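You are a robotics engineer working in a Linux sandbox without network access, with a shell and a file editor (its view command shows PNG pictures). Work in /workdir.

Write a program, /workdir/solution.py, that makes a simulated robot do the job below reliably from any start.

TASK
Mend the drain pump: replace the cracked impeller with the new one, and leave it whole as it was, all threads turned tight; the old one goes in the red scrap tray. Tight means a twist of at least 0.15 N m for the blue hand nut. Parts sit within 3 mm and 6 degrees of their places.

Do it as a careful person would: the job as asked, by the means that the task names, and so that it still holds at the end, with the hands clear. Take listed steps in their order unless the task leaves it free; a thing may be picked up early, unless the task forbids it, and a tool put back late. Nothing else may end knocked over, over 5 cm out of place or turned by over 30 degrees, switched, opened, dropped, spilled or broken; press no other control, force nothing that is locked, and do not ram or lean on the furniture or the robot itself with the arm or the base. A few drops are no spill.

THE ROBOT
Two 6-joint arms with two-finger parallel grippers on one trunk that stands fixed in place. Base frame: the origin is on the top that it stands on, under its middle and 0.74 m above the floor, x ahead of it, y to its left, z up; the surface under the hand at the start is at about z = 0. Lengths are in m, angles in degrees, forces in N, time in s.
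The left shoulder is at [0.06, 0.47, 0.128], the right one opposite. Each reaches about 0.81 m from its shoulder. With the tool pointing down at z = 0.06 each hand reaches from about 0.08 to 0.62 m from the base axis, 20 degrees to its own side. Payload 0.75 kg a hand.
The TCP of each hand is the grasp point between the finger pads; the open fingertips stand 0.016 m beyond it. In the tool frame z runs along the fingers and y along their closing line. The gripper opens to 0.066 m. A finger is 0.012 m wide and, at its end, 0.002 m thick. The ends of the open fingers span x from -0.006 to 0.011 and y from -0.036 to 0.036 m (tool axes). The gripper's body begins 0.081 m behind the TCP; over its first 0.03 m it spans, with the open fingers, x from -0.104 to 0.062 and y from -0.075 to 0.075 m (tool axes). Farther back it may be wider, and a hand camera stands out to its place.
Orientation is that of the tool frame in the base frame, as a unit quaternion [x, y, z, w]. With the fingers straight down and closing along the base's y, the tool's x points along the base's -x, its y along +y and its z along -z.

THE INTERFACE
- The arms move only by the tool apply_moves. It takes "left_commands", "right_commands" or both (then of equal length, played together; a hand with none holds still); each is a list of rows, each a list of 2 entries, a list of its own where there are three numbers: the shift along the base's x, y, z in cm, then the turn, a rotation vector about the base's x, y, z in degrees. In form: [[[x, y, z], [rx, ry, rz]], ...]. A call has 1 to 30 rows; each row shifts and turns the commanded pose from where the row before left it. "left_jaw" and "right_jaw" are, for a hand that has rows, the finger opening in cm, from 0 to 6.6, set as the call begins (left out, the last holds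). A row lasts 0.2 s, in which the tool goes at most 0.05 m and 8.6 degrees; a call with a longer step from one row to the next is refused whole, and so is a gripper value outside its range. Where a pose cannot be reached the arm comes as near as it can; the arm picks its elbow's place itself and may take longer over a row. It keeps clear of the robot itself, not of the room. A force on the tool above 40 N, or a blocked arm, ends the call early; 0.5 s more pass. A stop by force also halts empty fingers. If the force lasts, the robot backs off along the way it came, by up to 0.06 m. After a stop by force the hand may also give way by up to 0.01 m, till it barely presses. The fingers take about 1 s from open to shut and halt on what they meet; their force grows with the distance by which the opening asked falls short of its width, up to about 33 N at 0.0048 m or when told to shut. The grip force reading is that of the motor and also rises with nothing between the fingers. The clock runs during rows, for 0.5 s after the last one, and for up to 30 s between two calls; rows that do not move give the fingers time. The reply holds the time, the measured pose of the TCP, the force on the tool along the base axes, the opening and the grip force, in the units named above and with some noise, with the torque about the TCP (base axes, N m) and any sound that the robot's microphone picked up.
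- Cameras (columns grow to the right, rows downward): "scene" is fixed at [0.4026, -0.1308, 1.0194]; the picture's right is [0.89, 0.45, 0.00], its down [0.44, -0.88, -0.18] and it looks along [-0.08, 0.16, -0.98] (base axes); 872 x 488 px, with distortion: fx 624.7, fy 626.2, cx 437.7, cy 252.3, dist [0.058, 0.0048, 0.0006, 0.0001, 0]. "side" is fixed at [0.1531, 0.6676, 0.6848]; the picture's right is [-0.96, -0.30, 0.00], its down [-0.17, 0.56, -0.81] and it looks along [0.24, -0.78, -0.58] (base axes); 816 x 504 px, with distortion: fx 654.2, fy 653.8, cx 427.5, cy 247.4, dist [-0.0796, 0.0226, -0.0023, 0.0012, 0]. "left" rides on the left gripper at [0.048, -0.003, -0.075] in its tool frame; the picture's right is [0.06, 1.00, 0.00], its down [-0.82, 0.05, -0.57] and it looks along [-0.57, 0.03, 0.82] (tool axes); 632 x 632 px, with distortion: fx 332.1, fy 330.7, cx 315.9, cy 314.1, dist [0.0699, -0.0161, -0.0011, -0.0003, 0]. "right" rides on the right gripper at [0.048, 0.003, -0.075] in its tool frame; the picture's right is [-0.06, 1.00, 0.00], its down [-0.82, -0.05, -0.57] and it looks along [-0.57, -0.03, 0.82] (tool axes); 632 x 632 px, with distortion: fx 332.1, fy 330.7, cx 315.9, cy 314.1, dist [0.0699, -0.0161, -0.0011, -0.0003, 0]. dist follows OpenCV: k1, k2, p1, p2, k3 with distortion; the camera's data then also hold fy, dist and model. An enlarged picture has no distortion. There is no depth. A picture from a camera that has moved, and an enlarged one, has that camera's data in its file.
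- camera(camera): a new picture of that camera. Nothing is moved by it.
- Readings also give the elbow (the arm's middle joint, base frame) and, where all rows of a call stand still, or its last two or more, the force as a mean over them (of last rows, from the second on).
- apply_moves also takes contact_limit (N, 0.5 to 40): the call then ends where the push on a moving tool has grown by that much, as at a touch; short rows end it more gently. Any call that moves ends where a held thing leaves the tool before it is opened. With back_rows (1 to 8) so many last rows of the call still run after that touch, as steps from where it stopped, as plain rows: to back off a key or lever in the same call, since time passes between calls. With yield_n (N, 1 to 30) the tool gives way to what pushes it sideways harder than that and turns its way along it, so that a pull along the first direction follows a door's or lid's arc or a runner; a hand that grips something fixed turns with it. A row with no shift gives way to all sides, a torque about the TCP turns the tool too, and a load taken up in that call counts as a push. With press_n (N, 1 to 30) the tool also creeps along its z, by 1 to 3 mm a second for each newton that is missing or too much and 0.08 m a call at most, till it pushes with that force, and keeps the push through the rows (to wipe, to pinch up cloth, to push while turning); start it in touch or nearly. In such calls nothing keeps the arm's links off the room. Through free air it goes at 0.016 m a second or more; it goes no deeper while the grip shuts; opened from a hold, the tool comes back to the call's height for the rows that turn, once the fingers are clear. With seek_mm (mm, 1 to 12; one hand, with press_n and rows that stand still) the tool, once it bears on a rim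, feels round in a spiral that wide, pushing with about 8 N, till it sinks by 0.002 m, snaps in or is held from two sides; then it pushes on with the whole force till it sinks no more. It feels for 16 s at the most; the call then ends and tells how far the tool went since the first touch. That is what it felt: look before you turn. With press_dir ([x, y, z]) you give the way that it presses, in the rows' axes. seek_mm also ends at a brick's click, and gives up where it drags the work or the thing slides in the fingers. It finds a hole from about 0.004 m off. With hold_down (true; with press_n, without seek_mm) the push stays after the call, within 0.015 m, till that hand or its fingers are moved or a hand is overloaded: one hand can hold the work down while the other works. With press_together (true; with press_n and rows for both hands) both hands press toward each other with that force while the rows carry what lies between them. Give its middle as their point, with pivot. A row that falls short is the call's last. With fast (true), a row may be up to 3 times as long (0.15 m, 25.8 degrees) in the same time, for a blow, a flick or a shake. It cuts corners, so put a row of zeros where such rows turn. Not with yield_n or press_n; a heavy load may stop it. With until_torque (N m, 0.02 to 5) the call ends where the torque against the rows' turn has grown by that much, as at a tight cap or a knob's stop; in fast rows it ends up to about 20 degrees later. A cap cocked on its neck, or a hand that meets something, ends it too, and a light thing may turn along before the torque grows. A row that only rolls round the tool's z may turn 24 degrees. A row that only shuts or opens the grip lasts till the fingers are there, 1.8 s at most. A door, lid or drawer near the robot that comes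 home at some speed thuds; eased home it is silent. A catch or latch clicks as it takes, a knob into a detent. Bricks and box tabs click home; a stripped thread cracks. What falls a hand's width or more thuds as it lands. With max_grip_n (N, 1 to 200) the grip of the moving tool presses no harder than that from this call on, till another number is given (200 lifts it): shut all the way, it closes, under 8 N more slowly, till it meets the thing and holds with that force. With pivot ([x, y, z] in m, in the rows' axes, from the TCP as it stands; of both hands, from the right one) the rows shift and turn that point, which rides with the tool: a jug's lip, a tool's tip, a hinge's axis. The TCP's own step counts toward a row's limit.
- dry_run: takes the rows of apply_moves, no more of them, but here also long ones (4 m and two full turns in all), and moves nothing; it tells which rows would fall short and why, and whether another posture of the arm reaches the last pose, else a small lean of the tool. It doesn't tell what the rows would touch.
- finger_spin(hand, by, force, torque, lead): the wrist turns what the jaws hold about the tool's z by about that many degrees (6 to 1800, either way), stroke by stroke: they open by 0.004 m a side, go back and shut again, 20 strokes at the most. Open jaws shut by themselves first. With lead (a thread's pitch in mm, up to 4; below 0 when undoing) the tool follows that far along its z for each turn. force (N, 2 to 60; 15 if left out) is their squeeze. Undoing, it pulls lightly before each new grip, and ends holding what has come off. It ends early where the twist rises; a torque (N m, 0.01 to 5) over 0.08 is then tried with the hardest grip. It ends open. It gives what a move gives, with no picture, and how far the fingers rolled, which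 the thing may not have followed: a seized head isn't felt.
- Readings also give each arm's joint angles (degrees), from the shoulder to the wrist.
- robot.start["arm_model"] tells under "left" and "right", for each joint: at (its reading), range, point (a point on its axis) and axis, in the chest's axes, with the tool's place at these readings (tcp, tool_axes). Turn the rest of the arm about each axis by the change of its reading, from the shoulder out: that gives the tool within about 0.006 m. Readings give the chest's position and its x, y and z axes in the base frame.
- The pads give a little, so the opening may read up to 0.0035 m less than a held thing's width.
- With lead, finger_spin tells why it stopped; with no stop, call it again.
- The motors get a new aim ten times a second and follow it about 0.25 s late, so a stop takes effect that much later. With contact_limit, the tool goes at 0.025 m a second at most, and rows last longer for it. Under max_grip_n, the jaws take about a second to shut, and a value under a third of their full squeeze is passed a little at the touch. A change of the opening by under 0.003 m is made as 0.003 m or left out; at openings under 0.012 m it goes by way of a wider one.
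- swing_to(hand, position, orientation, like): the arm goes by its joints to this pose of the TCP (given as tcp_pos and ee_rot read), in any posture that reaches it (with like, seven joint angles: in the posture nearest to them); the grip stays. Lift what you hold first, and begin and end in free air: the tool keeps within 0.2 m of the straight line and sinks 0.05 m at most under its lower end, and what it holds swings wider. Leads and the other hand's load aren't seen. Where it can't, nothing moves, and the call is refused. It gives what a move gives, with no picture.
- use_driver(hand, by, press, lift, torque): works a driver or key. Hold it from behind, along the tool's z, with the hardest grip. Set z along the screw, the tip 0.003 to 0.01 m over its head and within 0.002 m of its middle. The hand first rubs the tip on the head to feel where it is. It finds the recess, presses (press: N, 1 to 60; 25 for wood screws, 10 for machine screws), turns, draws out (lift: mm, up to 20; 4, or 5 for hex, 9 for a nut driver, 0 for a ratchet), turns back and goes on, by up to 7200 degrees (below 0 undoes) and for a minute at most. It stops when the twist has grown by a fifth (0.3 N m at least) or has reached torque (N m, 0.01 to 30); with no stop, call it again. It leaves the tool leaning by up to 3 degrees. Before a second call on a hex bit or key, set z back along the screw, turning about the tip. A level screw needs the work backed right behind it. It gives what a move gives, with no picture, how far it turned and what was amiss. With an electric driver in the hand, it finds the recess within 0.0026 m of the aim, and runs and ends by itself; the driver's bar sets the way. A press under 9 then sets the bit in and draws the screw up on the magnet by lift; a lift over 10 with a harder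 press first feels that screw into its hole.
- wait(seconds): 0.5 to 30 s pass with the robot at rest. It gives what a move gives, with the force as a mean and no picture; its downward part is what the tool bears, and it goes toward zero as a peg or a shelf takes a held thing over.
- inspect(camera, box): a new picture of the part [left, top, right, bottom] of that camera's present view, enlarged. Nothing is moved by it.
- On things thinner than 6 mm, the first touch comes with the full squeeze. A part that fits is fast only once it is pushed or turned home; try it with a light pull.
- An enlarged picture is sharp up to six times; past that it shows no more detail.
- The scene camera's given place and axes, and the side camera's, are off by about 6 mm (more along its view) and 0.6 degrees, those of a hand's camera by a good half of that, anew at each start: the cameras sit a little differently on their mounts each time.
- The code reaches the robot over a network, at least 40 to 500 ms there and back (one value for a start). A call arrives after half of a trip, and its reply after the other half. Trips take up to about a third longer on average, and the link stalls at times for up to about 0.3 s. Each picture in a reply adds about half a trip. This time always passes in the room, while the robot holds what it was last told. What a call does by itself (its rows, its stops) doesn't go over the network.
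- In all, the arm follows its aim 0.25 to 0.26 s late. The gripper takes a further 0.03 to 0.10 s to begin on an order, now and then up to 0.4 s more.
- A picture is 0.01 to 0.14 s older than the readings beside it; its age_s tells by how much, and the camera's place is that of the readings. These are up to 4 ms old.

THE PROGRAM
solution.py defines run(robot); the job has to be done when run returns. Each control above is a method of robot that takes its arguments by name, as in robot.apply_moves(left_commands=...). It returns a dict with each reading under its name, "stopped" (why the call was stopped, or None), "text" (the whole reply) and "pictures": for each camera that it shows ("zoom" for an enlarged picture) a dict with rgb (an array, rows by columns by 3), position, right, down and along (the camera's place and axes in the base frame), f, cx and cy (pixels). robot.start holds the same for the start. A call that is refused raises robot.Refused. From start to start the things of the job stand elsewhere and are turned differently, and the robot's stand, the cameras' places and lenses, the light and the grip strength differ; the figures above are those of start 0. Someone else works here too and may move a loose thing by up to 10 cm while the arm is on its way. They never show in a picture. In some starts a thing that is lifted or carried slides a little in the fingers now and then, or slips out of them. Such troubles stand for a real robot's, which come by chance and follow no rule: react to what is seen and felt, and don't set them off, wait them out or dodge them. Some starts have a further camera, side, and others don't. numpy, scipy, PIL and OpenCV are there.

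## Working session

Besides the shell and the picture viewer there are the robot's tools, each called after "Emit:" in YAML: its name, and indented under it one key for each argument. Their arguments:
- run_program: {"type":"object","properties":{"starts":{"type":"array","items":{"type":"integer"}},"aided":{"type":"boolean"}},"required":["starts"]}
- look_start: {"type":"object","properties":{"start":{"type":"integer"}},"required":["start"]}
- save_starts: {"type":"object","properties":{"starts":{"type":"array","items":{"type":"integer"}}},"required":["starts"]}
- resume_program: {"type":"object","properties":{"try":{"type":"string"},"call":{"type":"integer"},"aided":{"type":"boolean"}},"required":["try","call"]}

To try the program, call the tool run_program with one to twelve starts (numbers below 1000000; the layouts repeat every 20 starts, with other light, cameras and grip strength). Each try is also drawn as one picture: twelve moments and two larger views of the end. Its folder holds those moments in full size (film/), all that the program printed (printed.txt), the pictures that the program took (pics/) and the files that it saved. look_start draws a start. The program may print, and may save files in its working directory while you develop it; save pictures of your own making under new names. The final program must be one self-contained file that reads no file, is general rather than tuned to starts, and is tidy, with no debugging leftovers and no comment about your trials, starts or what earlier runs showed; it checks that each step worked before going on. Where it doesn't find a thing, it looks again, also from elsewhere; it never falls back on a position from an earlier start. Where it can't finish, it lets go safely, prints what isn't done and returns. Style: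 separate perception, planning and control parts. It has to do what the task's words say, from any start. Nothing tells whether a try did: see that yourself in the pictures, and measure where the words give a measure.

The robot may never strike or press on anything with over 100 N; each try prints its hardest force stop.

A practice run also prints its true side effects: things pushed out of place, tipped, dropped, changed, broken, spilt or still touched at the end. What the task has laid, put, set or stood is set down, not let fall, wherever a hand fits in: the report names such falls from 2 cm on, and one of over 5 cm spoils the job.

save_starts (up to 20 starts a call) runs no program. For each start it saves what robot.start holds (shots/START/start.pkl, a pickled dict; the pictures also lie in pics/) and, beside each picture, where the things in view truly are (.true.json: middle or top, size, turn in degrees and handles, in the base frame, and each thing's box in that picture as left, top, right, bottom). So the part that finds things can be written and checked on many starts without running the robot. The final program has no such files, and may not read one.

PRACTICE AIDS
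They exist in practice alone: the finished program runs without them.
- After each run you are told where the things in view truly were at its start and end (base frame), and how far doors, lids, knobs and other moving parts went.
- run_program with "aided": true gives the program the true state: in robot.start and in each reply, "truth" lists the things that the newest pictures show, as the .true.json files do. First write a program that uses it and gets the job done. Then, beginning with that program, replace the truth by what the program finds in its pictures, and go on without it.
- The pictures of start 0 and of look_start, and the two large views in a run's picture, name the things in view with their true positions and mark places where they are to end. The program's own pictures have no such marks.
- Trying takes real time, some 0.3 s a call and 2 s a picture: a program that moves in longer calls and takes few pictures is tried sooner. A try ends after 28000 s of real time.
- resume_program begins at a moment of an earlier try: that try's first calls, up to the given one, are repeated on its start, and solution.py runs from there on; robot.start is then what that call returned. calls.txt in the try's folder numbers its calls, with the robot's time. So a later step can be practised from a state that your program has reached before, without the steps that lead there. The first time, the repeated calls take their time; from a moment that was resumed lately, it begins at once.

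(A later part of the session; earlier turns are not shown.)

```bash
cd /workdir; cat src/30_perception.py src/32_finding.py; cat dev/harness.py dev/ctx.py
```

```text
# ======================================================================================
# Perception: fitting shapes to the edges in a picture
# ======================================================================================

BEIGE = (0.09, -0.22, 5.0)  # the table's usual tints


class View:
    """An undistorted picture, with the pose of its camera and the bodies (`screens`) known to stand in it."""

    def __init__(self, picture):
        self.rgb = np.asarray(picture["rgb"], np.float32)
        self.size = np.array(self.rgb.shape[1::-1])
        self.focal = np.array([picture["f"], picture.get("fy", picture["f"])], float)
        self.centre = np.array([picture["cx"], picture["cy"]]) - 0.5
        self.camera = from_axes([picture["right"], picture["down"], picture["along"]],
                                1000 * np.array(picture["position"]))
        self.tones = cv2.GaussianBlur(24 * np.sqrt(self.rgb + 8), (0, 0), 0.8)
        self.screens, self.gate = [], np.ones(self.rgb.shape[:2], np.float32)

    @cached_property
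    def tints(self):
        """How much redder, bluer and lighter than the table each pixel is, as logarithms."""
        logs = np.log(cv2.GaussianBlur(self.rgb, (0, 0), 1) + 4)
        tints = np.dstack([logs[..., 0] - logs[..., 1], logs[..., 2] - logs[..., 1], logs.mean(2)])
        table = tints[(np.abs(tints - BEIGE) < (0.22, 0.2, 1.2)).all(2) & (tints[..., 1] < tints[..., 0] - 0.15)]
        return np.moveaxis(tints - np.median(np.vstack([table[::7], BEIGE]), 0), 2, 0)

    def mask(self, colour):
        return colour(*self.tints).astype(np.float32)

    def only(self, colour):
        """The same view, in which only those edges count that touch this colour."""
        view = copy(self)
        view.gate = cv2.dilate(self.mask(colour), np.ones((7, 7)))
        view.tints = self.tints
        return view

    def behind(self, *bodies):
        """The same view, with further bodies standing in it."""
        view = copy(self)
        view.screens = [*self.screens, *bodies]
        return view

    def pixels(self, points):
        local = transform(inverse(self.camera), points)
        return local[:, :2] / np.maximum(local[:, 2:], 0.1) * self.focal + self.centre

    def project(self, edges):
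        """Where edge samples lie in the picture, and the normals across them."""
        pixels = self.pixels(edges[:, :3])
        along = unit(self.pixels(edges[:, :3] + 0.1 * edges[:, 3:]) - pixels)
        return pixels, np.c_[-along[:, 1], along[:, 0]]

    def contains(self, pixels, border=3):
        return ((pixels > border) & (pixels < self.size - 1 - border)).all(-1)

    def nearest_edges(self, pixels, normals, reach):
        """For each pixel the offset along its normal to the likeliest edge, and that edge's weight."""
        offsets = np.arange(-reach - 2, reach + 2.1, 0.5)
        profiles = 0
        for aside in (-1.5, 1.5, 0):
            middles = pixels + aside * np.c_[normals[:, 1], -normals[:, 0]]
            spots = (middles[:, None] + offsets[:, None] * normals[:, None]).astype(np.float32)
            profiles += cv2.remap(self.tones, spots, None, cv2.INTER_CUBIC, borderMode=cv2.BORDER_REPLICATE) / 3
        slopes = np.linalg.norm(profiles[:, 2:] - profiles[:, :-2], axis=2)
        before, here, after, offsets = slopes[:, :-2], slopes[:, 1:-1], slopes[:, 2:], offsets[2:-2]
        allowed = cv2.remap(self.gate, spots, None, cv2.INTER_NEAREST)[:, 2:-2]
        peaks = allowed * (here > before) * (here >= after) * (here > 3)
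        scores = peaks * np.sqrt(np.minimum(here, 40)) * np.exp(-0.5 * (offsets / (0.6 * reach)) ** 2)
        best = np.arange(len(pixels)), scores.argmax(1)
        refinement = 0.25 * (before - after)[best] / np.minimum((before - 2 * here + after)[best], -1e-6)
        found = scores[best] > 0
        return found * (offsets[best[1]] + refinement), found * np.minimum(here[best] / 15, 1)

    def edge_directions(self):
        """At half size: the doubled angle of each pixel's gradient, as a vector that fades where it is faint."""
        small = cv2.resize(self.tones, None, fx=0.5, fy=0.5, interpolation=cv2.INTER_AREA)
        small = cv2.GaussianBlur(small, (0, 0), 1.2)
        across, down = cv2.Sobel(small, -1, 1, 0) / 8, cv2.Sobel(small, -1, 0, 1) / 8
        xx, xy, yy = (across * across).sum(2), (across * down).sum(2), (down * down).sum(2)
        return np.stack([xx - yy, 2 * xy]) / (xx + yy + 30) * cv2.resize(self.gate, xx.shape[::-1])


@dataclass
class Match:
    """A fitted pose, with the share of the shape's visible edge samples that lie on edges of the picture."""
    pose: np.ndarray
    quality: float
    samples: int

    @property
    def support(self):
        """How much of the picture speaks for the match; this compares matches that show different edges."""
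        return (self.quality - 0.45) * self.samples


def best(*matches):
    return max(matches, key=lambda match: match.quality)


def visible_edges(view, bodies, pose):
    """The edge samples of `bodies` (shapes and their poses within `pose`) that nothing hides."""
    eye = view.camera[:3, 3]
    edges = np.vstack([moved_edges(place, shape.outline(transform(inverse(pose @ place), eye)))
                       for shape, place in bodies])
    points = transform(pose, edges[:, :3])
    seen = ((points - eye) @ view.camera[:3, 2] > 20) & view.contains(view.pixels(points))
    screens = [(shape, pose @ place, -0.1) for shape, place in bodies] + [(*body, 0.6) for body in view.screens]
    for shape, place, growth in screens:
        into_shape = inverse(place)
        seen[seen] = ~shape.hides(transform(into_shape, eye), transform(into_shape, points[seen]), growth)
    return edges[seen]


def fit(view, bodies, guess, spread, reaches=(12, 8, 5, 3, 2, 2)):
    """Slides the bodies' edges onto those in the picture.

    `spread` tells how far the guess may be off: three shifts and three turns, along the base's axes.
    """
    pose, stiffness = guess, np.diag(1 / np.square(spread, dtype=float))
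    for reach in reaches:
        edges = visible_edges(view, bodies, pose)
        if len(edges) < 20:
            return Match(guess, 0.0, 0)
        pixels, normals = view.project(moved_edges(pose, edges))
        offsets, weights = view.nearest_edges(pixels, normals, reach)
        targets = pixels + offsets[:, None] * normals
        for _ in range(4):
            points = transform(pose, edges[:, :3])
            pixels, depths = view.pixels(points), transform(inverse(view.camera), points)[:, 2:]
            misses = ((targets - pixels) * normals).sum(1)
            by_shift = np.c_[normals * view.focal, ((view.centre - pixels) * normals).sum(1)] / depths
            by_shift = by_shift @ view.camera[:3, :3].T
            slopes = np.c_[by_shift, np.radians(np.cross(points - pose[:3, 3], by_shift))]
            trust = weights / (1 + (misses / (0.2 * reach)) ** 2) ** 2
            step = np.linalg.solve(slopes.T @ (trust[:, None] * slopes) + stiffness,
                                   slopes.T @ (trust * misses) - stiffness @ np.hstack(step_between(guess, pose)))
            pose = stepped(pose, step[:3], step[3:])
    return Match(pose, float(np.mean(weights * (np.abs(misses) < 1.2))), len(edges))


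def polish(view, bodies, match, spread):
    """Fits anew from poses round a match while that improves it, since a fit may catch on neighbouring edges."""
    ray = unit(match.pose[:3, 3] - view.camera[:3, 3])
    nudges = [(ray * depth, np.zeros(3)) for depth in (-5, -2.5, 2.5, 5)]
    nudges += [(np.zeros(3), axis * angle) for axis, limit in zip(np.eye(3), spread[3:])
               for angle in (-6, -2.5, 2.5, 6) if abs(angle) <= 1.5 * limit]
    for _ in range(4):
        if not 0.2 < match.quality < 0.88:
            break
        better = best(*[fit(view, bodies, stepped(match.pose, *nudge), spread, reaches=(8, 5, 3, 2, 2))
                        for nudge in nudges])
        if better.quality < match.quality + 0.015:
            break
        match = better
    return match


def search(view, bodies, guesses, spread, reach=30, keep=3):
    """Fits from guesses that may lie up to `reach` pixels aside, and returns the best match."""
    span = reach // 2
    directions = np.pad(view.edge_directions(), ((0, 0), (span, span), (span, span)))
    windows = np.lib.stride_tricks.sliding_window_view(directions, (2 * span + 1, 2 * span + 1), (1, 2))
    starts = []
    for guess in guesses:
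        edges = moved_edges(guess, visible_edges(view, bodies, guess))
        edges = edges[::1 + len(edges) // 300]
        if len(edges) < 20:
            continue
        pixels, normals = view.project(edges)
        columns, rows = np.round(pixels / 2).astype(int).T
        doubled = np.array([normals[:, 0] ** 2 - normals[:, 1] ** 2, 2 * normals.prod(1)], np.float32)
        scores = np.einsum("an,anij->ij", doubled, windows[:, rows, columns]) / len(edges)
        aside = 2 * (np.array(np.unravel_index(scores.argmax(), scores.shape))[::-1] - span)
        depth = transform(inverse(view.camera), edges[:, :3])[:, 2].mean()
        starts.append((scores.max(), shift(*view.camera[:3, :2] @ (aside / view.focal * depth)) @ guess))
    starts.sort(key=lambda start: -start[0])
    matches = [fit(view, bodies, start, spread) for _, start in starts[:keep]]
    return polish(view, bodies, best(Match(guesses[0], 0.0, 0), *matches), spread)


def alone(shape):
    return [(shape, np.eye(4))]
# ======================================================================================
# Perception: finding things by their colour
# ======================================================================================

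GRID_STEP = 2.0
GRID = np.moveaxis(np.mgrid[-60:760:GRID_STEP, -600:600:GRID_STEP, 0:1][..., 0], 0, -1)  # points on the table


def is_table(red, blue, light):
    return (np.abs(blue - red) < 0.15) & (np.abs(red) < 0.1) & (light > -0.7)


def is_blue(red, blue, light):
    return (blue - red > 0.5) & (blue > 0.25) & (light > -1.3)


def is_green(red, blue, light):
    return (red < -0.25) & (blue < 0.15) & (light > -1.5)


def is_red(red, blue, light):
    return (red > 0.25) & (blue > 0) & (light > -1.8)


def is_brown(red, blue, light):
    return (red > 0.07) & (blue < 0.03) & (light > -2)


def is_grey(red, blue, light):
    return (blue - red > 0.15) & (blue - red < 0.5) & (light > -0.5)


def is_white(red, blue, light):
    return (blue - red > 0.12) & (blue - red < 0.5) & (light > -0.05)


def from_above(view, colour, height=0.0):
    """Where a colour shows on a level plane, as a map on the GRID."""
    pixels = view.pixels((GRID + (0, 0, height)).reshape(-1, 3)).reshape(*GRID.shape[:2], 2)
    return cv2.remap(view.mask(colour), pixels.astype(np.float32), None, cv2.INTER_LINEAR)


def mean_within(plan, radius, inner=0.0):
    """The mean of a map over a disc, or over a ring, round each of its cells."""
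    offsets = GRID_STEP * np.arange(-int(radius / GRID_STEP), int(radius / GRID_STEP) + 1)
    distances = np.hypot(*np.meshgrid(offsets, offsets))
    kernel = ((distances <= radius) & (distances >= inner)).astype(np.float32)
    return cv2.filter2D(plan, -1, kernel / kernel.sum(), borderType=cv2.BORDER_CONSTANT)


def patches(view, colour, radius, height, count=6):
    """The places of round patches of a colour on a level plane, the clearest first."""
    plan = from_above(view, colour, height)
    scores, places = mean_within(plan, radius) - mean_within(plan, radius + 14, radius + 4), []
    while len(places) < count and scores.max() > 0.25:
        place = GRID[np.unravel_index(scores.argmax(), scores.shape)]
        places.append(shift(*place))
        scores[np.linalg.norm(GRID - place, axis=2) < 1.5 * radius] = 0
    return places


def find_pump(view):
    """The closed pump's pose, from a grey patch as large as its cover, or None."""
    for place in patches(view, is_grey, 38, 108, count=4):
        guesses = [place @ turn(z=angle) for angle in range(0, 360, 10)]
        match = search(view, CLOSED_PUMP, guesses, (10, 10, 3, 0.3, 0.3, 6), reach=12, keep=5)
        if match.quality > 0.66:
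            return levelled(match.pose)
    return None


def find_tray(view):
    """The tray's pose, from the largest red patch, or None."""
    plan = (from_above(view, is_red, 28) > 0.5).astype(np.uint8)
    outlines = cv2.findContours(plan, cv2.RETR_EXTERNAL, cv2.CHAIN_APPROX_SIMPLE)[0]
    outline = max(outlines, key=cv2.contourArea, default=None)
    if outline is None or cv2.contourArea(outline) * GRID_STEP ** 2 < 8000:
        return None
    (column, row), (width, height), angle = cv2.minAreaRect(outline)
    return shift(*GRID[round(row), round(column)]) @ turn(z=90 * (width > height) - angle)


def find_leaflet(view):
    """The leaflet as a body, from the nearest long line at which the table gives way to paper, or None."""
    paper, table = from_above(view, is_white) > 0.5, from_above(view, is_table) > 0.5
    front = paper & ~np.roll(paper, 2, 0) & np.roll(table, 6, 0) & (GRID[..., 0] > 300)
    lines = cv2.HoughLinesP(front.astype(np.uint8), 1, np.pi / 360, 60, minLineLength=100, maxLineGap=30)
    if lines is None:
        return None
    ends = [GRID[[line[1], line[3]], [line[0], line[2]]] for line in lines.reshape(-1, 4)]
    start, end = min(ends, key=lambda pair: pair[:, 0].mean() - 0.3 * np.ptp(pair[:, 1]))
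    angle = wrap(np.degrees(np.arctan2(*(end - start)[1::-1])) + 90, 180)
    return easel(np.linalg.norm(end - start) + 50), shift(*(start + end) / 2) @ turn(z=angle)
# ---------------- development harness (appended to the program by dev/build.py) ----------------
import pickle as _pk, io as _io, os as _os, time as _time, traceback as _tb, functools as _ft
np.set_printoptions(linewidth=220,suppress=True,precision=1)
class _Bot:
    def __init__(s,r): s.r=r; s.start=r.start; s.Refused=r.Refused; s.n=0; s.t=r.start.get('time',0); s.truth=None; s.last=r.start
    def __getattr__(s,k):
        f=getattr(s.r,k)
        def g(**a):
            s.n+=1; r=f(**a); s.t=r.get('time',s.t); s.truth=r.get('truth',s.truth); s.last=r
            if r.get('stopped'): _p('STOP',r['stopped'])
            if 'sound' in r['text'].lower() or 'heard' in r['text'].lower(): _p('SOUND',[l for l in r['text'].splitlines() if 'sound' in l.lower() or 'heard' in l.lower()])
            return r
        return g
_B=None; _depth=[0]; _views=[0]
_log=open('log.txt','w',buffering=1); _print=print
def _p(*a): _print(f'{_B.n:4d} {_B.t:6.1f}'+'  '*_depth[0],*a,file=_log)
def print(*a,**k):
    _p('!!',*a); _print(_B.n,*[str(x)[:600 if 'File' in str(x) else 130] for x in a],**k)
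    if 'Setback' in str(a[:1]) and _B.start.get('truth'): _truth()
def _sh(T): return 'None' if T is None else f'{np.round(T[:3,3],1)} r{np.round(turn_of(T),1)}'
def _hs(T): return f'{np.round(T[:3,3],1)} lean{np.round(np.degrees(T[:2,2]),1)} yaw{heading(T@DOWN):.0f}'
class _P(_pk.Pickler):
    def persistent_id(s,o):
        if o is _B: return '_B'
        if isinstance(o,(type,Shape)) or callable(o):
            for k,v in globals().items():
                if v is o and not k.startswith('_'): return k
class _U(_pk.Unpickler):
    def persistent_load(s,k): return globals()[k]
def _dump(o,f):
    with open(f,'wb') as h: _P(h).dump(o)
def _wrap(owner,name,before=None,after=None,indent=False):
    f=getattr(owner,name) if owner else globals()[name]
    @_ft.wraps(f)
    def g(*a,**k):
        if before: before(*a,**k)
        _depth[0]+=indent
        try: r=f(*a,**k)
        finally: _depth[0]-=indent
        if after: after(r,*a,**k)
        return r
    if owner: setattr(owner,name,g)
    else: globals()[name]=g
def _searched(m,view,bodies,guesses,spread,reach=30,keep=3):
    names={id(v):k for k,v in globals().items() if isinstance(v,Shape)}
    d=step_between(guesses[0],m.pose); _p(f'search#{_views[0]}',names.get(id(bodies[0][0]),'?'),len(bodies),f'q={m.quality:.2f} n={m.samples} d',d[0],d[1],'at',m.pose[:3,3])
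    _dump(dict(rgb=view.rgb.astype(np.uint8),focal=view.focal,centre=view.centre,camera=view.camera,tool=getattr(view,'tool',None),screens=view.screens,bodies=bodies,guesses=guesses,spread=spread,reach=reach,keep=keep,match=m),f's{_views[0]:03d}.pkl'); _views[0]+=1
_wrap(None,'search',after=_searched)
_wrap(None,'plan_transfer',after=lambda p,b,h,part,*a:_p('plan',p and (p.hand.side,_hs(part.pose@p.hold),'->',_hs(p.goal@p.hold))))
_wrap(Hand,'correct',after=lambda r,h,*a:_p('corr',h.offset,turn_of(h.lean_error),round(turn_of(h.roll_error)[2],1),'at',_hs(h.pose),'held '+_sh(DOWN@h.held) if h.load else ''))
_wrap(Hand,'travel',after=lambda r,h,b,t,**k:_p('travel',h.side,_hs(t),'miss',step_between(t,h.pose)[0],'bias',h.bias))
_wrap(Hand,'settle',after=lambda r,h,t,**k:_p('settle miss',*step_between(t,h.pose)))
def _moved(r,h,t,**k):
    if k.get('learning')==0: _p('  step miss',step_between(t,h.pose)[0],'z',round(h.pose[2,3],1),'F',h.reading('contact_force'))
_wrap(Hand,'move',after=_moved)
_wrap(Hand,'roll',after=lambda r,h,a,**k:_p('roll',round(a),_hs(h.pose),'F',h.reading('contact_force'),'T',h.reading('wrist_torque').tolist(),'w',round(h.opening,1)))
for _c,_n,_f in [(c,n,f) for c in (Job,Surveyor) for n,f in vars(c).items()]+[(Hand,'let_go',Hand.let_go)]:
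    if callable(_f) and not _n.startswith('_') and _n not in('steps','attempt','wind_back','plan','take_bearings','check_load','spot','sight','follow_thread','stand_clear','overviews','nearest_hand','correct_by_pump','look_at_scene','find'):
        _wrap(_c,_n,before=lambda j,*a,_n=_n,**k:_p('>',_n,*[x.name if isinstance(x,Part) else f'{x.side} w={x.opening:.1f}' for x in a if isinstance(x,(Part,Hand))]),indent=True)
def _truth(only=''):
    r=_B.inspect(camera='scene',box=[0,0,800,480])
    _p('TRUTH',[(t['name'][-8:],[round(1e3*x) for x in t['centre']],t['yaw'],t['tilt']) for t in r.get('truth',[]) if 'centre' in t and only in t['name'] and 'leaf' not in t['name']])
_run=run
def run(robot):
    global _B
    _B=_Bot(robot)
    if RESUME:
        job,_B.n=_U(open(f'/workdir/runs/{RESUME[0]}/job{RESUME[1]}.pkl','rb')).load(); first=RESUME[1]
        before=[h.read_pose for h in job.hands]; job.eyes.link.reply=_B.wait(seconds=0.5)
        for h,was in zip(job.hands,before):
            if np.abs(h.read_pose-was)[:3,3].max()>(8 if h.resting else 3): return print('RESUME DIVERGED',h.side,_sh(was),_sh(h.read_pose))
    else: job,first=Job(_B),0
    try:
        if 'experiment' in globals(): return experiment(job)
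        for i,(_,step,arguments) in enumerate(job.steps()):
            if i<first: continue
            _dump((job,_B.n),f'job{i}.pkl'); _p(f'=== step {i}')
            if i>=UNTIL: break
            if not job.attempt(step,*arguments): print('FAILED at step',i); break
        else: print('DONE')
    except Exception: print(''.join(l for l in _tb.format_exc().splitlines(True) if 'File' in l and ', in g' not in l)[-500:],_tb.format_exc()[-200:])
"""ctx.py run call_from call_to : the trace between two calls, compact"""
import sys,re
run,a,b=sys.argv[1],int(sys.argv[2]),int(sys.argv[3]); skip=sys.argv[4] if len(sys.argv)>4 else 'ZZZ'
for l in open(f'/workdir/runs/{run}/log.txt'):
    p=l.split()
    if p and p[0].isdigit() and a<=int(p[0])<=b and not re.search(skip,l):
        l=re.sub(r'\s+',' ',l).replace('[ ','[').replace(' ]',']'); l=re.sub(r'^ ?(\d+) [\d.]+',r'\1',l); print(l[:420 if 'TRUTH' in l else 150])
```

```bash
cd /workdir; ls runs | tail -15; grep -n "===\|!!\|STOP" runs/027*52*/log.txt runs/027*57*/log.txt 2>/dev/null | cut -c1-170 | head -70
```

```text
026_start35
026_start38
026_start39
027_start40
027_start41
027_start42
027_start44
027_start46
027_start47
027_start48
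027_start50
027_start52
027_start54
027_start57
027_start58
runs/027_start52/log.txt:1:   0    0.0 === step 0
runs/027_start52/log.txt:25:  18   33.0 === step 1
runs/027_start52/log.txt:84: 110  197.2 === step 2
runs/027_start52/log.txt:151: 220  397.1 === step 3
runs/027_start52/log.txt:184: 259  452.0 === step 4
runs/027_start52/log.txt:212: 290  495.2 === step 5
runs/027_start52/log.txt:251: 331  556.1 === step 6
runs/027_start52/log.txt:295: 374  615.3 === step 7
runs/027_start52/log.txt:337: 413  665.0 === step 8
runs/027_start52/log.txt:351: 429  689.8     STOP stopped in row 1 (left hand): the held thing left the tool; the commanded pose is now the measured one
runs/027_start52/log.txt:352: 429  689.8 !! Setback: the left hand was held up (stopped in row 1 (left hand): the held thing left the tool; the commanded pose is now the 
runs/027_start52/log.txt:417: 493  779.6 === step 9
runs/027_start52/log.txt:496: 622 1015.6     STOP stopped in row 30 (left hand): the torque grew by the amount asked; the commanded pose is now the measured one
runs/027_start52/log.txt:506: 630 1025.2 === step 10
runs/027_start52/log.txt:569: 728 1160.1 !! Setback: the fingers didn't close on the hand nut.
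runs/027_start52/log.txt:592: 758 1205.0 !! Setback: the fingers didn't close on the hand nut.
runs/027_start52/log.txt:615: 782 1242.6 !! Setback: the fingers didn't close on the hand nut.
runs/027_start52/log.txt:638: 806 1278.6 !! Setback: the fingers didn't close on the hand nut.
runs/027_start52/log.txt:661: 834 1320.4 !! Setback: the fingers didn't close on the hand nut.
runs/027_start52/log.txt:685: 861 1362.7 !! Setback: the fingers didn't close on the hand nut.
runs/027_start52/log.txt:708: 893 1409.6 !! Setback: the fingers didn't close on the hand nut.
runs/027_start52/log.txt:731: 921 1452.5 !! Setback: the fingers didn't close on the hand nut.
runs/027_start52/log.txt:733: 922 1452.5 !! FAILED at step 10
runs/027_start57/log.txt:1:   0    0.0 === step 0
runs/027_start57/log.txt:31:  21   30.1 === step 1
runs/027_start57/log.txt:90: 113  160.5 === step 2
runs/027_start57/log.txt:109: 140  194.9       STOP stopped in row 8 (left hand): the force on the tool passed its limit at 56 N (the readings are from after the stop); t
runs/027_start57/log.txt:110: 140  194.9 !! Setback: the left hand was held up (stopped in row 8 (left hand): the force on the tool passed its limit at 56 N (the readings
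runs/027_start57/log.txt:172: 240  324.1 === step 3
runs/027_start57/log.txt:209: 280  372.5 === step 4
runs/027_start57/log.txt:239: 312  404.3 === step 5
runs/027_start57/log.txt:277: 350  448.9 === step 6
runs/027_start57/log.txt:326: 407  506.4 === step 7
runs/027_start57/log.txt:377: 460  551.7 === step 8
runs/027_start57/log.txt:421: 503  594.9 === step 9
runs/027_start57/log.txt:495: 603  760.7     STOP stopped in row 30 (left hand): the torque grew by the amount asked; the commanded pose is now the measured one
runs/027_start57/log.txt:505: 611  768.1 === step 10
runs/027_start57/log.txt:569: 704  874.3 !! Setback: the fingers didn't close on the hand nut.
runs/027_start57/log.txt:592: 732  906.8 !! Setback: the fingers didn't close on the hand nut.
runs/027_start57/log.txt:615: 760  937.4 !! Setback: the fingers didn't close on the hand nut.
runs/027_start57/log.txt:638: 785  965.3 !! Setback: the fingers didn't close on the hand nut.
runs/027_start57/log.txt:661: 809  993.9 !! Setback: the fingers didn't close on the hand nut.
runs/027_start57/log.txt:684: 834 1022.9 !! Setback: the fingers didn't close on the hand nut.
runs/027_start57/log.txt:707: 860 1051.0 !! Setback: the fingers didn't close on the hand nut.
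runs/027_start57/log.txt:730: 888 1081.8 !! Setback: the fingers didn't close on the hand nut.
runs/027_start57/log.txt:732: 889 1081.8 !! FAILED at step 10
```

```bash
cd /workdir; python3 dev/ctx.py 027_start52 630 729; echo; python3 dev/ctx.py 027_start57 113 141
```

```text
630 search#100 PUMP 4 q=0.88 n=470 d [0. 1. -1.1] [0.4 0. 0.1] at [284.5 107.9 -1.1] 
630 corr [1.1 -0.3 1.6] [-2. -1.7 -0.1] 0.4 at [286.6 171.7 158.3] lean[3.6 -2.5] yaw3 
630 search#101 NUT 1 q=0.91 n=119 d [-0. -0.2 0.3] [-0.1 -0.3 0.] at [284.6 172.8 100.3] 
630 === step 10 
630 > fasten hand nut 
630 > put_on hand nut 
630 > fetch hand nut 
630 > reach_for hand nut 
630 plan ('left', '[340.8 299. 24.1] lean[0. 0.] yaw0', '->', '[284.3 40.9 130.5] lean[0. 0.] yaw0') 
632 travel left [340.8 299. 69.1] lean[0. 0.] yaw0 miss [-6.1 6.8 -0.5] bias [-1.4 0.2 1.4 2.1 -2. -2.5] 
634 search#102 NUT 1 q=0.97 n=120 d [2.6 0.5 1.5] [-0.7 0.2 0.] at [343.4 299.5 2.1] 
640 settle miss [0.3 -0.2 0.9] [-0.1 -0. 1.] 
642 search#103 NUT 1 q=0.91 n=119 d [0.2 1.3 -0.] [-0.4 0.3 -0.] at [343.6 300.8 2.] 
648 settle miss [0.4 0.7 -1.2] [0.1 0.2 0.8] 
651 step miss [0.6 -0.8 -0.1] z 68.8 F [-0.5 0.8 -3.4] 
652 search#104 NUT 1 q=0.92 n=111 d [-0.5 -0.1 0.3] [0.6 0.2 -0.1] at [-0.1 -0.1 22.2] 
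652 > insert left w=25.7 
654 travel left [284.1 40.8 155.5] lean[0.2 0.6] yaw0 miss [-0.1 -2.8 4.4] bias [-0.7 -2.3 2.6 2. -3.2 -1.8] 
654 > hover left w=25.7 
655 search#105 NUT 1 q=0.91 n=111 d [0. -0.1 -0.1] [0.6 0.1 -0.1] at [-0. -0.1 22.1] 
655 search#106 PUMP 5 q=0.95 n=449 d [3.2 1.2 0.7] [0.3 -0.3 -0.1] at [287.7 108.2 0.7] 
655 corr [-1.2 -0.7 1.4] [-2.3 -1.4 -0.] 0.3 at [281.7 37.6 159.7] lean[0.3 -0.3] yaw0 held [0. -0.1 -22.1] r[-0.6 0.3 -0.2] 
661 settle miss [0.1 -0.6 0.5] [-0.1 -0. -0.1] 
662 search#107 NUT 1 q=0.91 n=111 d [-0. -0. 0.1] [0.5 0.1 -0.1] at [-0.1 -0. 22.2] 
662 search#108 PUMP 5 q=0.94 n=412 d [-0.2 -0.1 0.1] [-0.1 0. 0.1] at [284.2 106.9 0.1] 
662 corr [-1.1 -1. 1.1] [-2.2 -1.4 -0.] 0.4 at [284.2 39.9 143.7] lean[0.3 0.7] yaw-0 held [0.1 -0. -22.2] r[-0.5 0.4 -0.2] 
668 settle miss [0.8 -0.5 1.1] [-0.2 -0.1 0.4] 
669 search#109 NUT 1 q=0.92 n=111 d [0.1 -0.1 -0.1] [0.6 0.1 -0.1] at [0.1 -0.1 22.1] 
669 search#110 PUMP 5 q=0.93 n=409 d [0. 0.1 -0.1] [0. -0. -0.] at [284.5 107. -0.1] 
669 corr [-1.1 -1.1 1.2] [-2.2 -1.4 -0.] 0.4 at [284.8 40.2 144.7] lean[0.4 0.3] yaw0 held [-0.1 -0.1 -22.1] r[-0.6 0.5 -0.2] 
675 settle miss [-0.2 -0.7 1.3] [-0.1 -0.1 -0.2] 
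676 search#111 NUT 1 q=0.91 n=111 d [-0.1 -0.1 0.1] [0.5 -0.1 -0.1] at [-0. -0.1 22.2] 
676 search#112 PUMP 5 q=0.90 n=408 d [0.4 -0.1 0.4] [-0.1 -0.1 -0.] at [284.8 106.8 0.4] 
676 corr [-1.3 -1.1 0.8] [-2.1 -1.3 -0.] 0.3 at [283.7 40. 144.3] lean[0.5 0.5] yaw-0 held [0. -0.1 -22.2] r[-0.5 0.4 -0.2] 
682 settle miss [-0.1 -1.3 -1.9] [-0. 0. 0.1] 
682 > feel_in left w=25.7 
683 step miss [0.6 -1.4 1.2] z 139.6 F [5.7 -8. 2.] 
684 step miss [0.1 -0.8 3.2] z 138.4 F [5.5 -7.4 2.2] 
685 step miss [-0.2 -0.1 2.1] z 134.1 F [1.1 -1.4 2.5] 
686 step miss [-0.2 -0.2 2.3] z 131.1 F [1.1 -1.2 1.5] 
687 step miss [0. -0.4 2.5] z 128.1 F [1.7 -2. 9.3] 
688 step miss [0. -0.4 5.7] z 128.1 F [0.8 -1.5 14.8] 
689 search#113 NUT 1 q=0.91 n=110 d [0.1 -0. -0.1] [0. 0.3 -0.] at [0.1 -0. 22.1] 
689 search#114 PUMP 5 q=0.90 n=373 d [-0. 1.2 -0.5] [0.6 0. 0.3] at [284.4 108.1 -0.5] 
689 corr [-1.7 -1.1 1.9] [-2.7 -1.3 -0.] 0.7 at [283.7 40.4 129.2] lean[0.8 -0.4] yaw-0 held [-0.1 -0. -22.1] r[-0. 0.7 -0.2] 
689 > let_go 
692 > check_seated left w=42.5 hand nut 
693 search#115 PUMP 5 q=0.94 n=419 d [-0.5 -1.2 0.2] [-0.3 0. -0.3] at [284. 105.7 0.2] 
693 corr [-1. -0.6 1.4] [-2.4 -1.4 -0.] 0.4 at [285.8 39.9 150.2] lean[1.3 -0.3] yaw0 
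693 search#116 NUT 1 q=0.92 n=118 d [0.3 0.6 -0.7] [0.2 0. 0.] at [284.1 40.7 106.3] 
693 > reach_for hand nut 
693 plan ('left', '[284.3 40.9 129.8] lean[0. 0.] yaw0', '->', '[284.3 40.9 129.8] lean[0. 0.] yaw0') 
695 travel left [284.3 40.9 154.8] lean[0. 0.] yaw0 miss [1. -2.3 5.2] bias [-0.5 -2.2 2.6 1.9 -3.2 -1.7] 
697 search#117 PUMP 6 q=0.90 n=553 d [0. 0.4 0.4] [0.3 0. -0.] at [284.5 107.3 0.4] 
697 corr [-1. -0.2 1.2] [-2.7 -1.4 0.] 0.3 at [285. 39.2 160.] lean[0.3 -0.8] yaw1 
700 settle miss [-0.7 -1. -0.2] [0.1 0.1 -0.] 
702 search#118 PUMP 6 q=0.90 n=492 d [0.3 0.7 -0.2] [0.1 -0. 0.2] at [284.8 107.6 -0.2] 
702 corr [-1.4 -0.7 1.5] [-2.7 -1.4 -0.] 0.5 at [284. 39.1 133.7] lean[0.2 -0.3] yaw-0 
708 settle miss [0.8 -0.6 1.] [-0.2 -0.1 0.] 
708 > screw_on left w=42.5 hand nut 
710 roll 99 [284.4 42. 139.1] lean[-2.4 -0.8] yaw99 F [-1.8 5. -1.] T [0.04, -0.03, -0.03] w 42.5 
714 settle miss [0.4 0.2 5.3] [0.6 0.6 -0.2] 
717 step miss [-0.3 -0.1 6.7] z 151.7 F [-1.5 5.2 -3.4] 
719 roll -323 [284.1 40.6 159.8] lean[-0.8 -1.5] yaw136 F [-3.1 6.6 -3.8] T [-0.17, -0.03, 0.0] w 26.5 
722 roll 324 [283.1 39.2 176.9] lean[-0.3 -2.1] yaw100 F [-1.7 2.7 -0.3] T [0.15, -0.04, 0.05] w 43.5 
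726 settle miss [-0.9 0.3 9.4] [0.3 0.3 -0.] 
728 !! Setback: the fingers didn't close on the hand nut. 
729 TRUTH [('impeller', [281, 100, 92], 24.0, 0), ('ff sieve', [281, 100, 103], -90.0, 0), ('mp cover', [281, 99, 121], -90.0, 0), ('hand nut', [280, 166, 113], -131.0, 0), ('hand nut', [64, -127, 13], -140.0, 90), ('impeller', [287, -246, 18], -157.0, 0), ('rap tray', [280, -240, 18], -90.0, 0)] 
729 > free_hands 

113 search#15 NUT 1 q=0.91 n=119 d [0.2 1.6 1.1] [0.2 -0.2 -0.] at [261.4 300.4 -0.3] 
113 === step 2 
113 > take_off hand nut 
113 > take_stock 
115 travel left [290.1 470. 300.] lean[0. 0.] yaw0 miss [0.4 0.5 -1.9] bias [0.1 -0.4 -0.9 -0.4 0.6 0.2] 
116 > fetch hand nut 
116 > reach_for hand nut 
116 plan ('left', '[231.5 32.6 123.5] lean[0. 0.] yaw0', '->', '[100. 220. 23.5] lean[0. 0.] yaw0') 
118 travel left [231.5 32.6 149.8] lean[0. 0.] yaw0 miss [0.1 -2.6 1.] bias [0.1 -1.5 -0.4 -0. 0.3 0.4] 
120 search#16 PUMP 5 q=0.92 n=579 d [-1.7 0.7 0.7] [0.3 -0.1 0.2] at [229.3 99.3 0.7] 
120 corr [1.6 0.8 -2.] [-0.5 0.6 -0.] 0.7 at [233.1 30.3 150.6] lean[0.3 -0.6] yaw-0 
122 settle miss [-0.4 -0.3 -1.3] [-0.1 -0.2 0.] 
124 search#17 PUMP 5 q=0.93 n=538 d [-0.1 -0.7 -0.3] [-0.3 0. -0.1] at [231. 97.9 -0.3] 
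124 corr [1.8 0.9 -2.] [-0.2 0.6 0.] 0.6 at [231.6 31.6 122.5] lean[0.1 0.4] yaw0 
127 settle miss [0.2 0.6 -1.] [0. 0.2 -0.4] 
127 > unscrew left w=42.7 hand nut 
129 roll -231 [232.6 32.5 130.6] lean[-0.1 0.2] yaw129 F [-0.2 1.6 -0.8] T [0.03, 0.04, 0.05] w 42.7 
133 settle miss [0. 0.1 -4.3] [0.4 0.1 -0.] 
136 roll 323 [231.6 32.3 116.5] lean[-0.1 0.5] yaw91 F [1. 1.1 -3.3] T [-0.14, 0.22, -0.08] w 24.5 
137 step miss [0.1 0.3 -5.] z 116.5 F [-0.6 1.8 -21.5] 
140 STOP stopped in row 8 (left hand): the force on the tool passed its limit at 56 N (the readings are from after the stop); the commanded pose is no
140 !! Setback: the left hand was held up (stopped in row 8 (left hand): the force on the tool passed its limit at 56 N (the readings are from after t
141 TRUTH [('impeller', [305, -84, 14], -148.0, 0), ('ff sieve', [230, 100, 103], -90.0, 0), ('mp cover', [231, 101, 121], -90.0, 0), ('hand nut', [261, 301, 13], -83.0, 0), ('hand nut', [230, 34, 114], -122.0, 0), ('rap tray', [230, -240, 18], -90.0, 0)] 
141 > free_hands 
```

```bash
cd /workdir; grep -h "travel left\|STOP" runs/027_start52/log.txt | sed -E 's/ +/ /g; s/lean.*miss/miss/' | cut -c1-140; echo;  grep -h "travel left\|STOP" runs/027_start57/log.txt | sed -E 's/ +/ /g; s/lean.*miss/miss/' | cut -c1-140 | head -40
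```

```text
 2 4.0 travel left [290.2 470. 300. ] miss [ 0.8 0.6 -5.1] bias [-0.2 -0.5 -0.6 -0.4 0.8 -0.3]
 10 19.5 travel left [274. 106.6 195. ] miss [-0.2 -0.9 2.2] bias [ 0.1 -1.3 -0.2 0. 0.2 0.2]
 13 25.8 travel left [290.2 470. 300. ] miss [ 1.6 1.4 -3.3] bias [-0.4 -0.4 -0.5 -0.3 0.5 -0.3]
 17 33.0 travel left [114. 86. 110.] miss [-1.1 -3.8 3.5] bias [ 0.5 -1.2 -0.8 0.1 0.5 0.3]
 20 40.8 travel left [290.2 470. 300. ] miss [ 1.1 1.4 -3.8] bias [-0.6 -0.6 -0.3 -0.2 0.6 -0.5]
 23 46.6 travel left [284.6 172.9 149.8] miss [ 0.1 -2.7 2. ] bias [ 0.4 -1.5 -0.1 -0.2 0.2 0.6]
 98 183.9 travel left [120.7 220.1 68.4] miss [-0.4 -0.5 -3.1] bias [ 0.3 -0.7 -0.3 0.2 0.5 0.1]
 112 203.3 travel left [290.2 470. 300. ] miss [ 1.7 1.2 -2.1] bias [-0. -0.3 -0.6 -0.4 0.6 0. ]
 115 210.0 travel left [284.3 40.9 149.8] miss [ 0.9 -1.8 0.1] bias [ 0.1 -1.7 0.2 0.2 -0.1 0.1]
 208 383.3 travel left [340.6 300.1 70.8] miss [ 0.5 -0.4 -2.2] bias [-0. -1. -0. -0.1 0.1 0. ]
 222 402.2 travel left [290.2 470. 300. ] miss [ 2.3 0.7 -1.9] bias [-0.4 -0.6 -0.4 -0.3 0.6 -0.5]
 225 408.3 travel left [284.4 106.9 181.3] miss [ 0.9 -1.2 2.1] bias [ 0.3 -1.3 -0.7 0.2 0.7 0.3]
 246 436.4 travel left [439.7 400. 99.2] miss [ 0. 0.9 -1.3] bias [-0.1 -1.1 -0.4 -0.3 0.5 -0. ]
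 261 457.4 travel left [290.2 470. 300. ] miss [ 1.2 0.1 -1.5] bias [ 0.1 -0.8 -0.2 -0.3 0.6 0.2]
 264 463.8 travel left [284.4 106.9 139. ] miss [ 0. -0.3 1.3] bias [-0.2 -1.5 0.3 -0. -0.3 -0.1]
 279 483.3 travel left [240. 279.9 69.6] miss [-1.3 2.2 -2.3] bias [ 0. -1.1 0.1 -0. 0.4 0.2]
 292 500.4 travel left [290.2 470. 300. ] miss [ 1.8 1.5 -1.7] bias [-0.6 -0.7 -0.6 -0.5 0.7 -0.6]
 335 567.7 travel left [136.9 91.1 72.6] miss [-1.7 -1.2 1.5] bias [ 0.2 -1.6 -0. 0.3 0.4 -0.1]
 349 586.0 travel left [284.3 106.9 138.6] miss [ 0.7 -0.7 1.5] bias [-0. -1.4 -0.5 0.2 0.6 -0. ]
 376 621.0 travel left [239. 279.5 70.6] miss [-1.4 1. -4.6] bias [-0.1 -0.5 -0.3 -0.2 0.4 0.1]
 390 639.7 travel left [283.3 106.8 135.7] miss [ 0.9 -0.9 1.2] bias [ 0.2 -1.4 -0.5 -0.1 0.5 0.2]
 415 671.2 travel left [439.9 398.3 100.6] miss [ 0.1 -0.2 -2. ] bias [-0. -1.5 0.2 -0.3 0.4 0.1]
 429 689.8 STOP stopped in row 1 (left hand): the held thing left the tool; the commanded pose is now the measured one
 435 699.0 travel left [290.2 470. 300. ] miss [ 1.4 0.2 -2. ] bias [ 0.1 -0.4 0.9 -0.2 0.1 0.2]
 438 704.8 travel left [264.4 106.9 195. ] miss [-0.8 -1.5 0.5] bias [ 0.2 -0.9 0.2 0.8 -0.3 0.4]
 441 710.4 travel left [426. 400. 110.] miss [ 0.4 1.2 -1.5] bias [-0. -0.4 0.2 -0. 0.3 0. ]
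 444 715.0 travel left [442.9 397.2 100.9] miss [ 0.8 -0.1 2.6] bias [ 0.2 -0.5 -0.1 0.1 0.1 -0.2]
 458 737.1 travel left [283.6 106.5 188.5] miss [-0.2 -1.3 2.3] bias [-0.2 -1. 0.5 0.8 -0.7 -0.1]
 495 785.9 travel left [119.2 220.2 68.6] miss [-2.6 7.3 -2.8] bias [-0.1 -0.3 1.1 1.1 -1.3 -0.5]
 515 811.3 travel left [285.1 173. 154.7] miss [ 2.2 -0.1 4.4] bias [-0.4 -0.5 0.3 0.9 -0.4 -0.3]
 543 845.6 travel left [284.6 172.9 154.7] miss [-2.1 0.3 1. ] bias [-0. -0.4 0.1 0.7 -0.3 -0.2]
 622 1015.6 STOP stopped in row 30 (left hand): the torque grew by the amount asked; the commanded pose is now the measured one
 632 1030.8 travel left [340.8 299. 69.1] miss [-6.1 6.8 -0.5] bias [-1.4 0.2 1.4 2.1 -2. -2.5]
 654 1059.7 travel left [284.1 40.8 155.5] miss [-0.1 -2.8 4.4] bias [-0.7 -2.3 2.6 2. -3.2 -1.8]
 695 1108.5 travel left [284.3 40.9 154.8] miss [ 1. -2.3 5.2] bias [-0.5 -2.2 2.6 1.9 -3.2 -1.7]
 734 1171.8 travel left [264.4 106.9 195. ] miss [-0.6 -1. 0.1] bias [-0.8 -1.6 2.6 2.1 -2.8 -2.2]
 737 1176.3 travel left [284.3 40.9 153. ] miss [ 0.7 -3.4 6.4] bias [-0.9 -2.6 2.6 2.1 -3.2 -1.8]
 764 1216.3 travel left [264.4 106.9 195. ] miss [-0.6 -1.1 1.7] bias [-0.9 -1.6 2.6 2.1 -2.8 -2.1]
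 767 1221.0 travel left [284.3 40.9 152.1] miss [ 0.8 -2.1 4.6] bias [-0.5 -2.2 2.6 1.8 -3.2 -1.5]
 788 1253.6 travel left [264.4 106.9 195. ] miss [ 0.6 -1.1 3.1] bias [-0.7 -1.7 2.6 2.1 -3.2 -2.1]
 791 1258.0 travel left [284.3 40.9 151.2] miss [-0.3 -0.3 1.3] bias [-0.7 -2.1 2.6 2. -3.2 -1.9]
 812 1290.0 travel left [264.4 106.9 195. ] miss [ 2.6 -0.6 1.6] bias [-0.8 -1.8 2.6 2.1 -3.1 -2.3]
 815 1294.6 travel left [284.3 40.9 150.3] miss [ 0.8 -0.5 4.2] bias [-0.4 -2. 2.6 1.9 -3.2 -1.5]
 840 1331.5 travel left [264.4 106.9 195. ] miss [ 0.3 -0.6 1.5] bias [-0.9 -1.6 2.6 2. -3. -1.9]
 843 1336.0 travel left [284.3 40.9 149.8] miss [ 0.6 -2.6 3. ] bias [-0.7 -2.4 2.6 2.1 -3.2 -1.9]
 867 1374.0 travel left [264.4 106.9 195. ] miss [ 0.8 -2.4 3.6] bias [-0.8 -1.7 2.6 2. -3.2 -2. ]
 870 1378.6 travel left [284.3 40.9 149.8] miss [ 1.6 -2.1 6.5] bias [-0.5 -2.3 2.6 2. -3.2 -1.6]
 899 1421.0 travel left [264.4 106.9 195. ] miss [ 0. -1.9 2.3] bias [-0.8 -1.7 2.6 2.1 -3.1 -2.2]
 902 1425.6 travel left [284.3 40.9 149.8] miss [ 0.1 -0. 1.9] bias [-0.7 -1.5 2.5 2. -2.8 -1.7]

 2 3.7 travel left [290.1 470. 300. ] miss [ 0.2 0.7 -1.1] bias [-0.2 -0.5 -0.2 -0.4 0.4 0.1]
 10 15.4 travel left [216.8 104.7 195. ] miss [-0.1 -0.3 0.6] bias [ 0.1 -1. -0.9 -0.2 0.7 0.3]
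 13 20.7 travel left [290.1 470. 300. ] miss [ 1.9 1.1 -3.8] bias [-0.1 -0.5 -0.4 -0.4 0.5 -0.1]
 26 41.0 travel left [230.6 164.6 149.8] miss [ 0.8 -3.2 2.4] bias [ 0.1 -1. -0.5 -0. 0.5 0.2]
 100 150.1 travel left [260.8 300. 68. ] miss [-0.5 0.3 -1.6] bias [ 0. -0.5 -0.4 -0.2 0.5 0.3]
 115 164.5 travel left [290.1 470. 300. ] miss [ 0.4 0.5 -1.9] bias [ 0.1 -0.4 -0.9 -0.4 0.6 0.2]
 118 170.0 travel left [231.5 32.6 149.8] miss [ 0.1 -2.6 1. ] bias [ 0.1 -1.5 -0.4 -0. 0.3 0.4]
 140 194.9 STOP stopped in row 8 (left hand): the force on the tool passed its limit at 56 N (the readings are from after the stop); the com
 146 203.0 travel left [290.1 470. 300. ] miss [ 0.9 -0.2 -2.9] bias [ 0.1 -0.2 1.5 -0.8 -0.7 0.1]
 149 208.1 travel left [211.1 98.6 195. ] miss [-0.1 -1.2 0.3] bias [-0.6 -0.7 0.5 0.9 -0.5 -0.7]
 152 211.3 travel left [231.5 32.6 149.8] miss [ 0.2 -1.5 2.7] bias [-0.5 -0.8 0.8 1.1 -0.6 -0.5]
 227 313.6 travel left [ 99.4 220.3 70. ] miss [-0.4 4.7 -0.5] bias [-0.9 0.3 1.1 1.4 -1.3 -1.5]
 242 328.7 travel left [290.1 470. 300. ] miss [0.1 0.8 2.2] bias [-0.3 0. 1.3 -0.9 -0.6 -0.4]
 245 333.9 travel left [231.1 98.6 181.3] miss [ 1.1 -2.4 2.5] bias [-0.4 -0.6 0.6 0.9 -0.6 -0.4]
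 265 359.9 travel left [359.6 360.1 101.3] miss [-3.8 2.7 -1.7] bias [-0.4 0. 0.8 -0.3 -0.7 -0.2]
 282 376.4 travel left [290.1 470. 300. ] miss [0.2 0.1 3.4] bias [-0.1 0.2 1.4 -0.7 -0.5 -0.4]
 285 381.6 travel left [231.1 98.6 139. ] miss [ 0.7 -2.1 2.6] bias [-0.2 -0.4 0.4 0.7 -0.4 -0.3]
 300 394.8 travel left [100.2 79.9 71.5] miss [-1.3 3.5 0.3] bias [-0.5 -0.2 0.7 1.1 -0.7 -0.7]
 314 409.8 travel left [290.1 470. 300. ] miss [1.9 0.7 0. ] bias [ 0. -0.3 1.3 -0.8 -0.8 -0.2]
 354 460.1 travel left [303.8 -81.4 74. ] miss [-1.5 0.4 2.7] bias [ 0.2 -1. 0.5 -0.6 -0.2 0.4]
 372 478.2 travel left [227.9 98.9 141.6] miss [-1. 1.5 0.4] bias [-0.5 -0.7 0.9 0.9 -0.8 -0.1]
 409 510.5 travel left [101.9 84.8 71. ] miss [-0.8 0.5 4.6] bias [-0.5 -0.5 0.7 1.4 -0.9 -0.8]
 423 523.0 travel left [231.1 98.6 133.5] miss [ 2.2 -2.2 1.5] bias [-0.6 -0.3 0.3 0.9 -0.7 -0.6]
 462 557.3 travel left [360. 363.5 97.7] miss [-4. 0.5 -1.5] bias [-0.2 0.4 0.3 -0.2 -0.4 -0.1]
 480 575.9 travel left [230.6 98.8 188.1] miss [ 0.4 -1. 3. ] bias [-0.4 -1. 1.1 0.6 -0.7 -0.4]
 505 599.8 travel left [261.4 300.4 68.2] miss [-3.7 4.8 -0.3] bias [-0.7 0.5 0.8 0.3 -0.7 -0.8]
 521 614.1 travel left [230.9 164.7 156.8] miss [-0.2 -2.1 4. ] bias [-0.5 -0.3 0.6 0.7 -0.5 -0.8]
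 537 626.5 travel left [230.6 164.6 154.5] miss [ 0.4 -1.4 2.8] bias [-0.5 -0.3 0.7 0.7 -0.6 -0.7]
 603 760.7 STOP stopped in row 30 (left hand): the torque grew by the amount asked; the commanded pose is now the measured one
 613 772.8 travel left [ 99.9 224.9 68.6] miss [-2. 5.5 2. ] bias [-1.5 0.1 2.3 1.9 -3.2 -2.5]
 635 792.7 travel left [231.2 32.4 155.3] miss [ 2.1 -3.4 2.2] bias [-0.9 -1.9 2.6 1.8 -3.2 -2.2]
 664 816.1 travel left [231.5 32.6 154.6] miss [ 0.1 -2.1 6.5] bias [-0.9 -1.9 2.6 1.7 -3.2 -2. ]
 710 883.2 travel left [211.1 98.6 195. ] miss [ 0.1 -1.6 2.6] bias [-0.9 -1.3 2.6 1.7 -2.8 -2.2]
 713 886.4 travel left [231.5 32.6 151.9] miss [ 1. -0.7 3.2] bias [-0.7 -1.5 2.6 1.8 -2.9 -1.7]
 738 914.8 travel left [211.1 98.6 195. ] miss [-0.3 -1.3 2.7] bias [-0.9 -1.1 2.6 1.8 -2.8 -2.2]
 741 918.0 travel left [231.5 32.6 151. ] miss [-0.4 -1.5 1.6] bias [-0.7 -1.2 2.5 1.7 -2.5 -1.8]
 766 945.4 travel left [211.1 98.6 195. ] miss [ 1. -1.6 4.5] bias [-0.9 -1.4 2.6 1.8 -3.1 -2.2]
 769 948.5 travel left [231.5 32.6 150.1] miss [ 0.4 -1.1 3.6] bias [-0.7 -1.3 2.6 1.6 -2.7 -1.7]
 791 974.1 travel left [211.1 98.6 195. ] miss [ 1.1 -0.7 3.2] bias [-0.9 -1.2 2.6 1.7 -2.7 -2.3]
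 794 977.4 travel left [231.5 32.6 149.8] miss [-0.6 -0.7 -0.5] bias [-0.7 -1.5 2.6 1.7 -2.9 -1.8]
```

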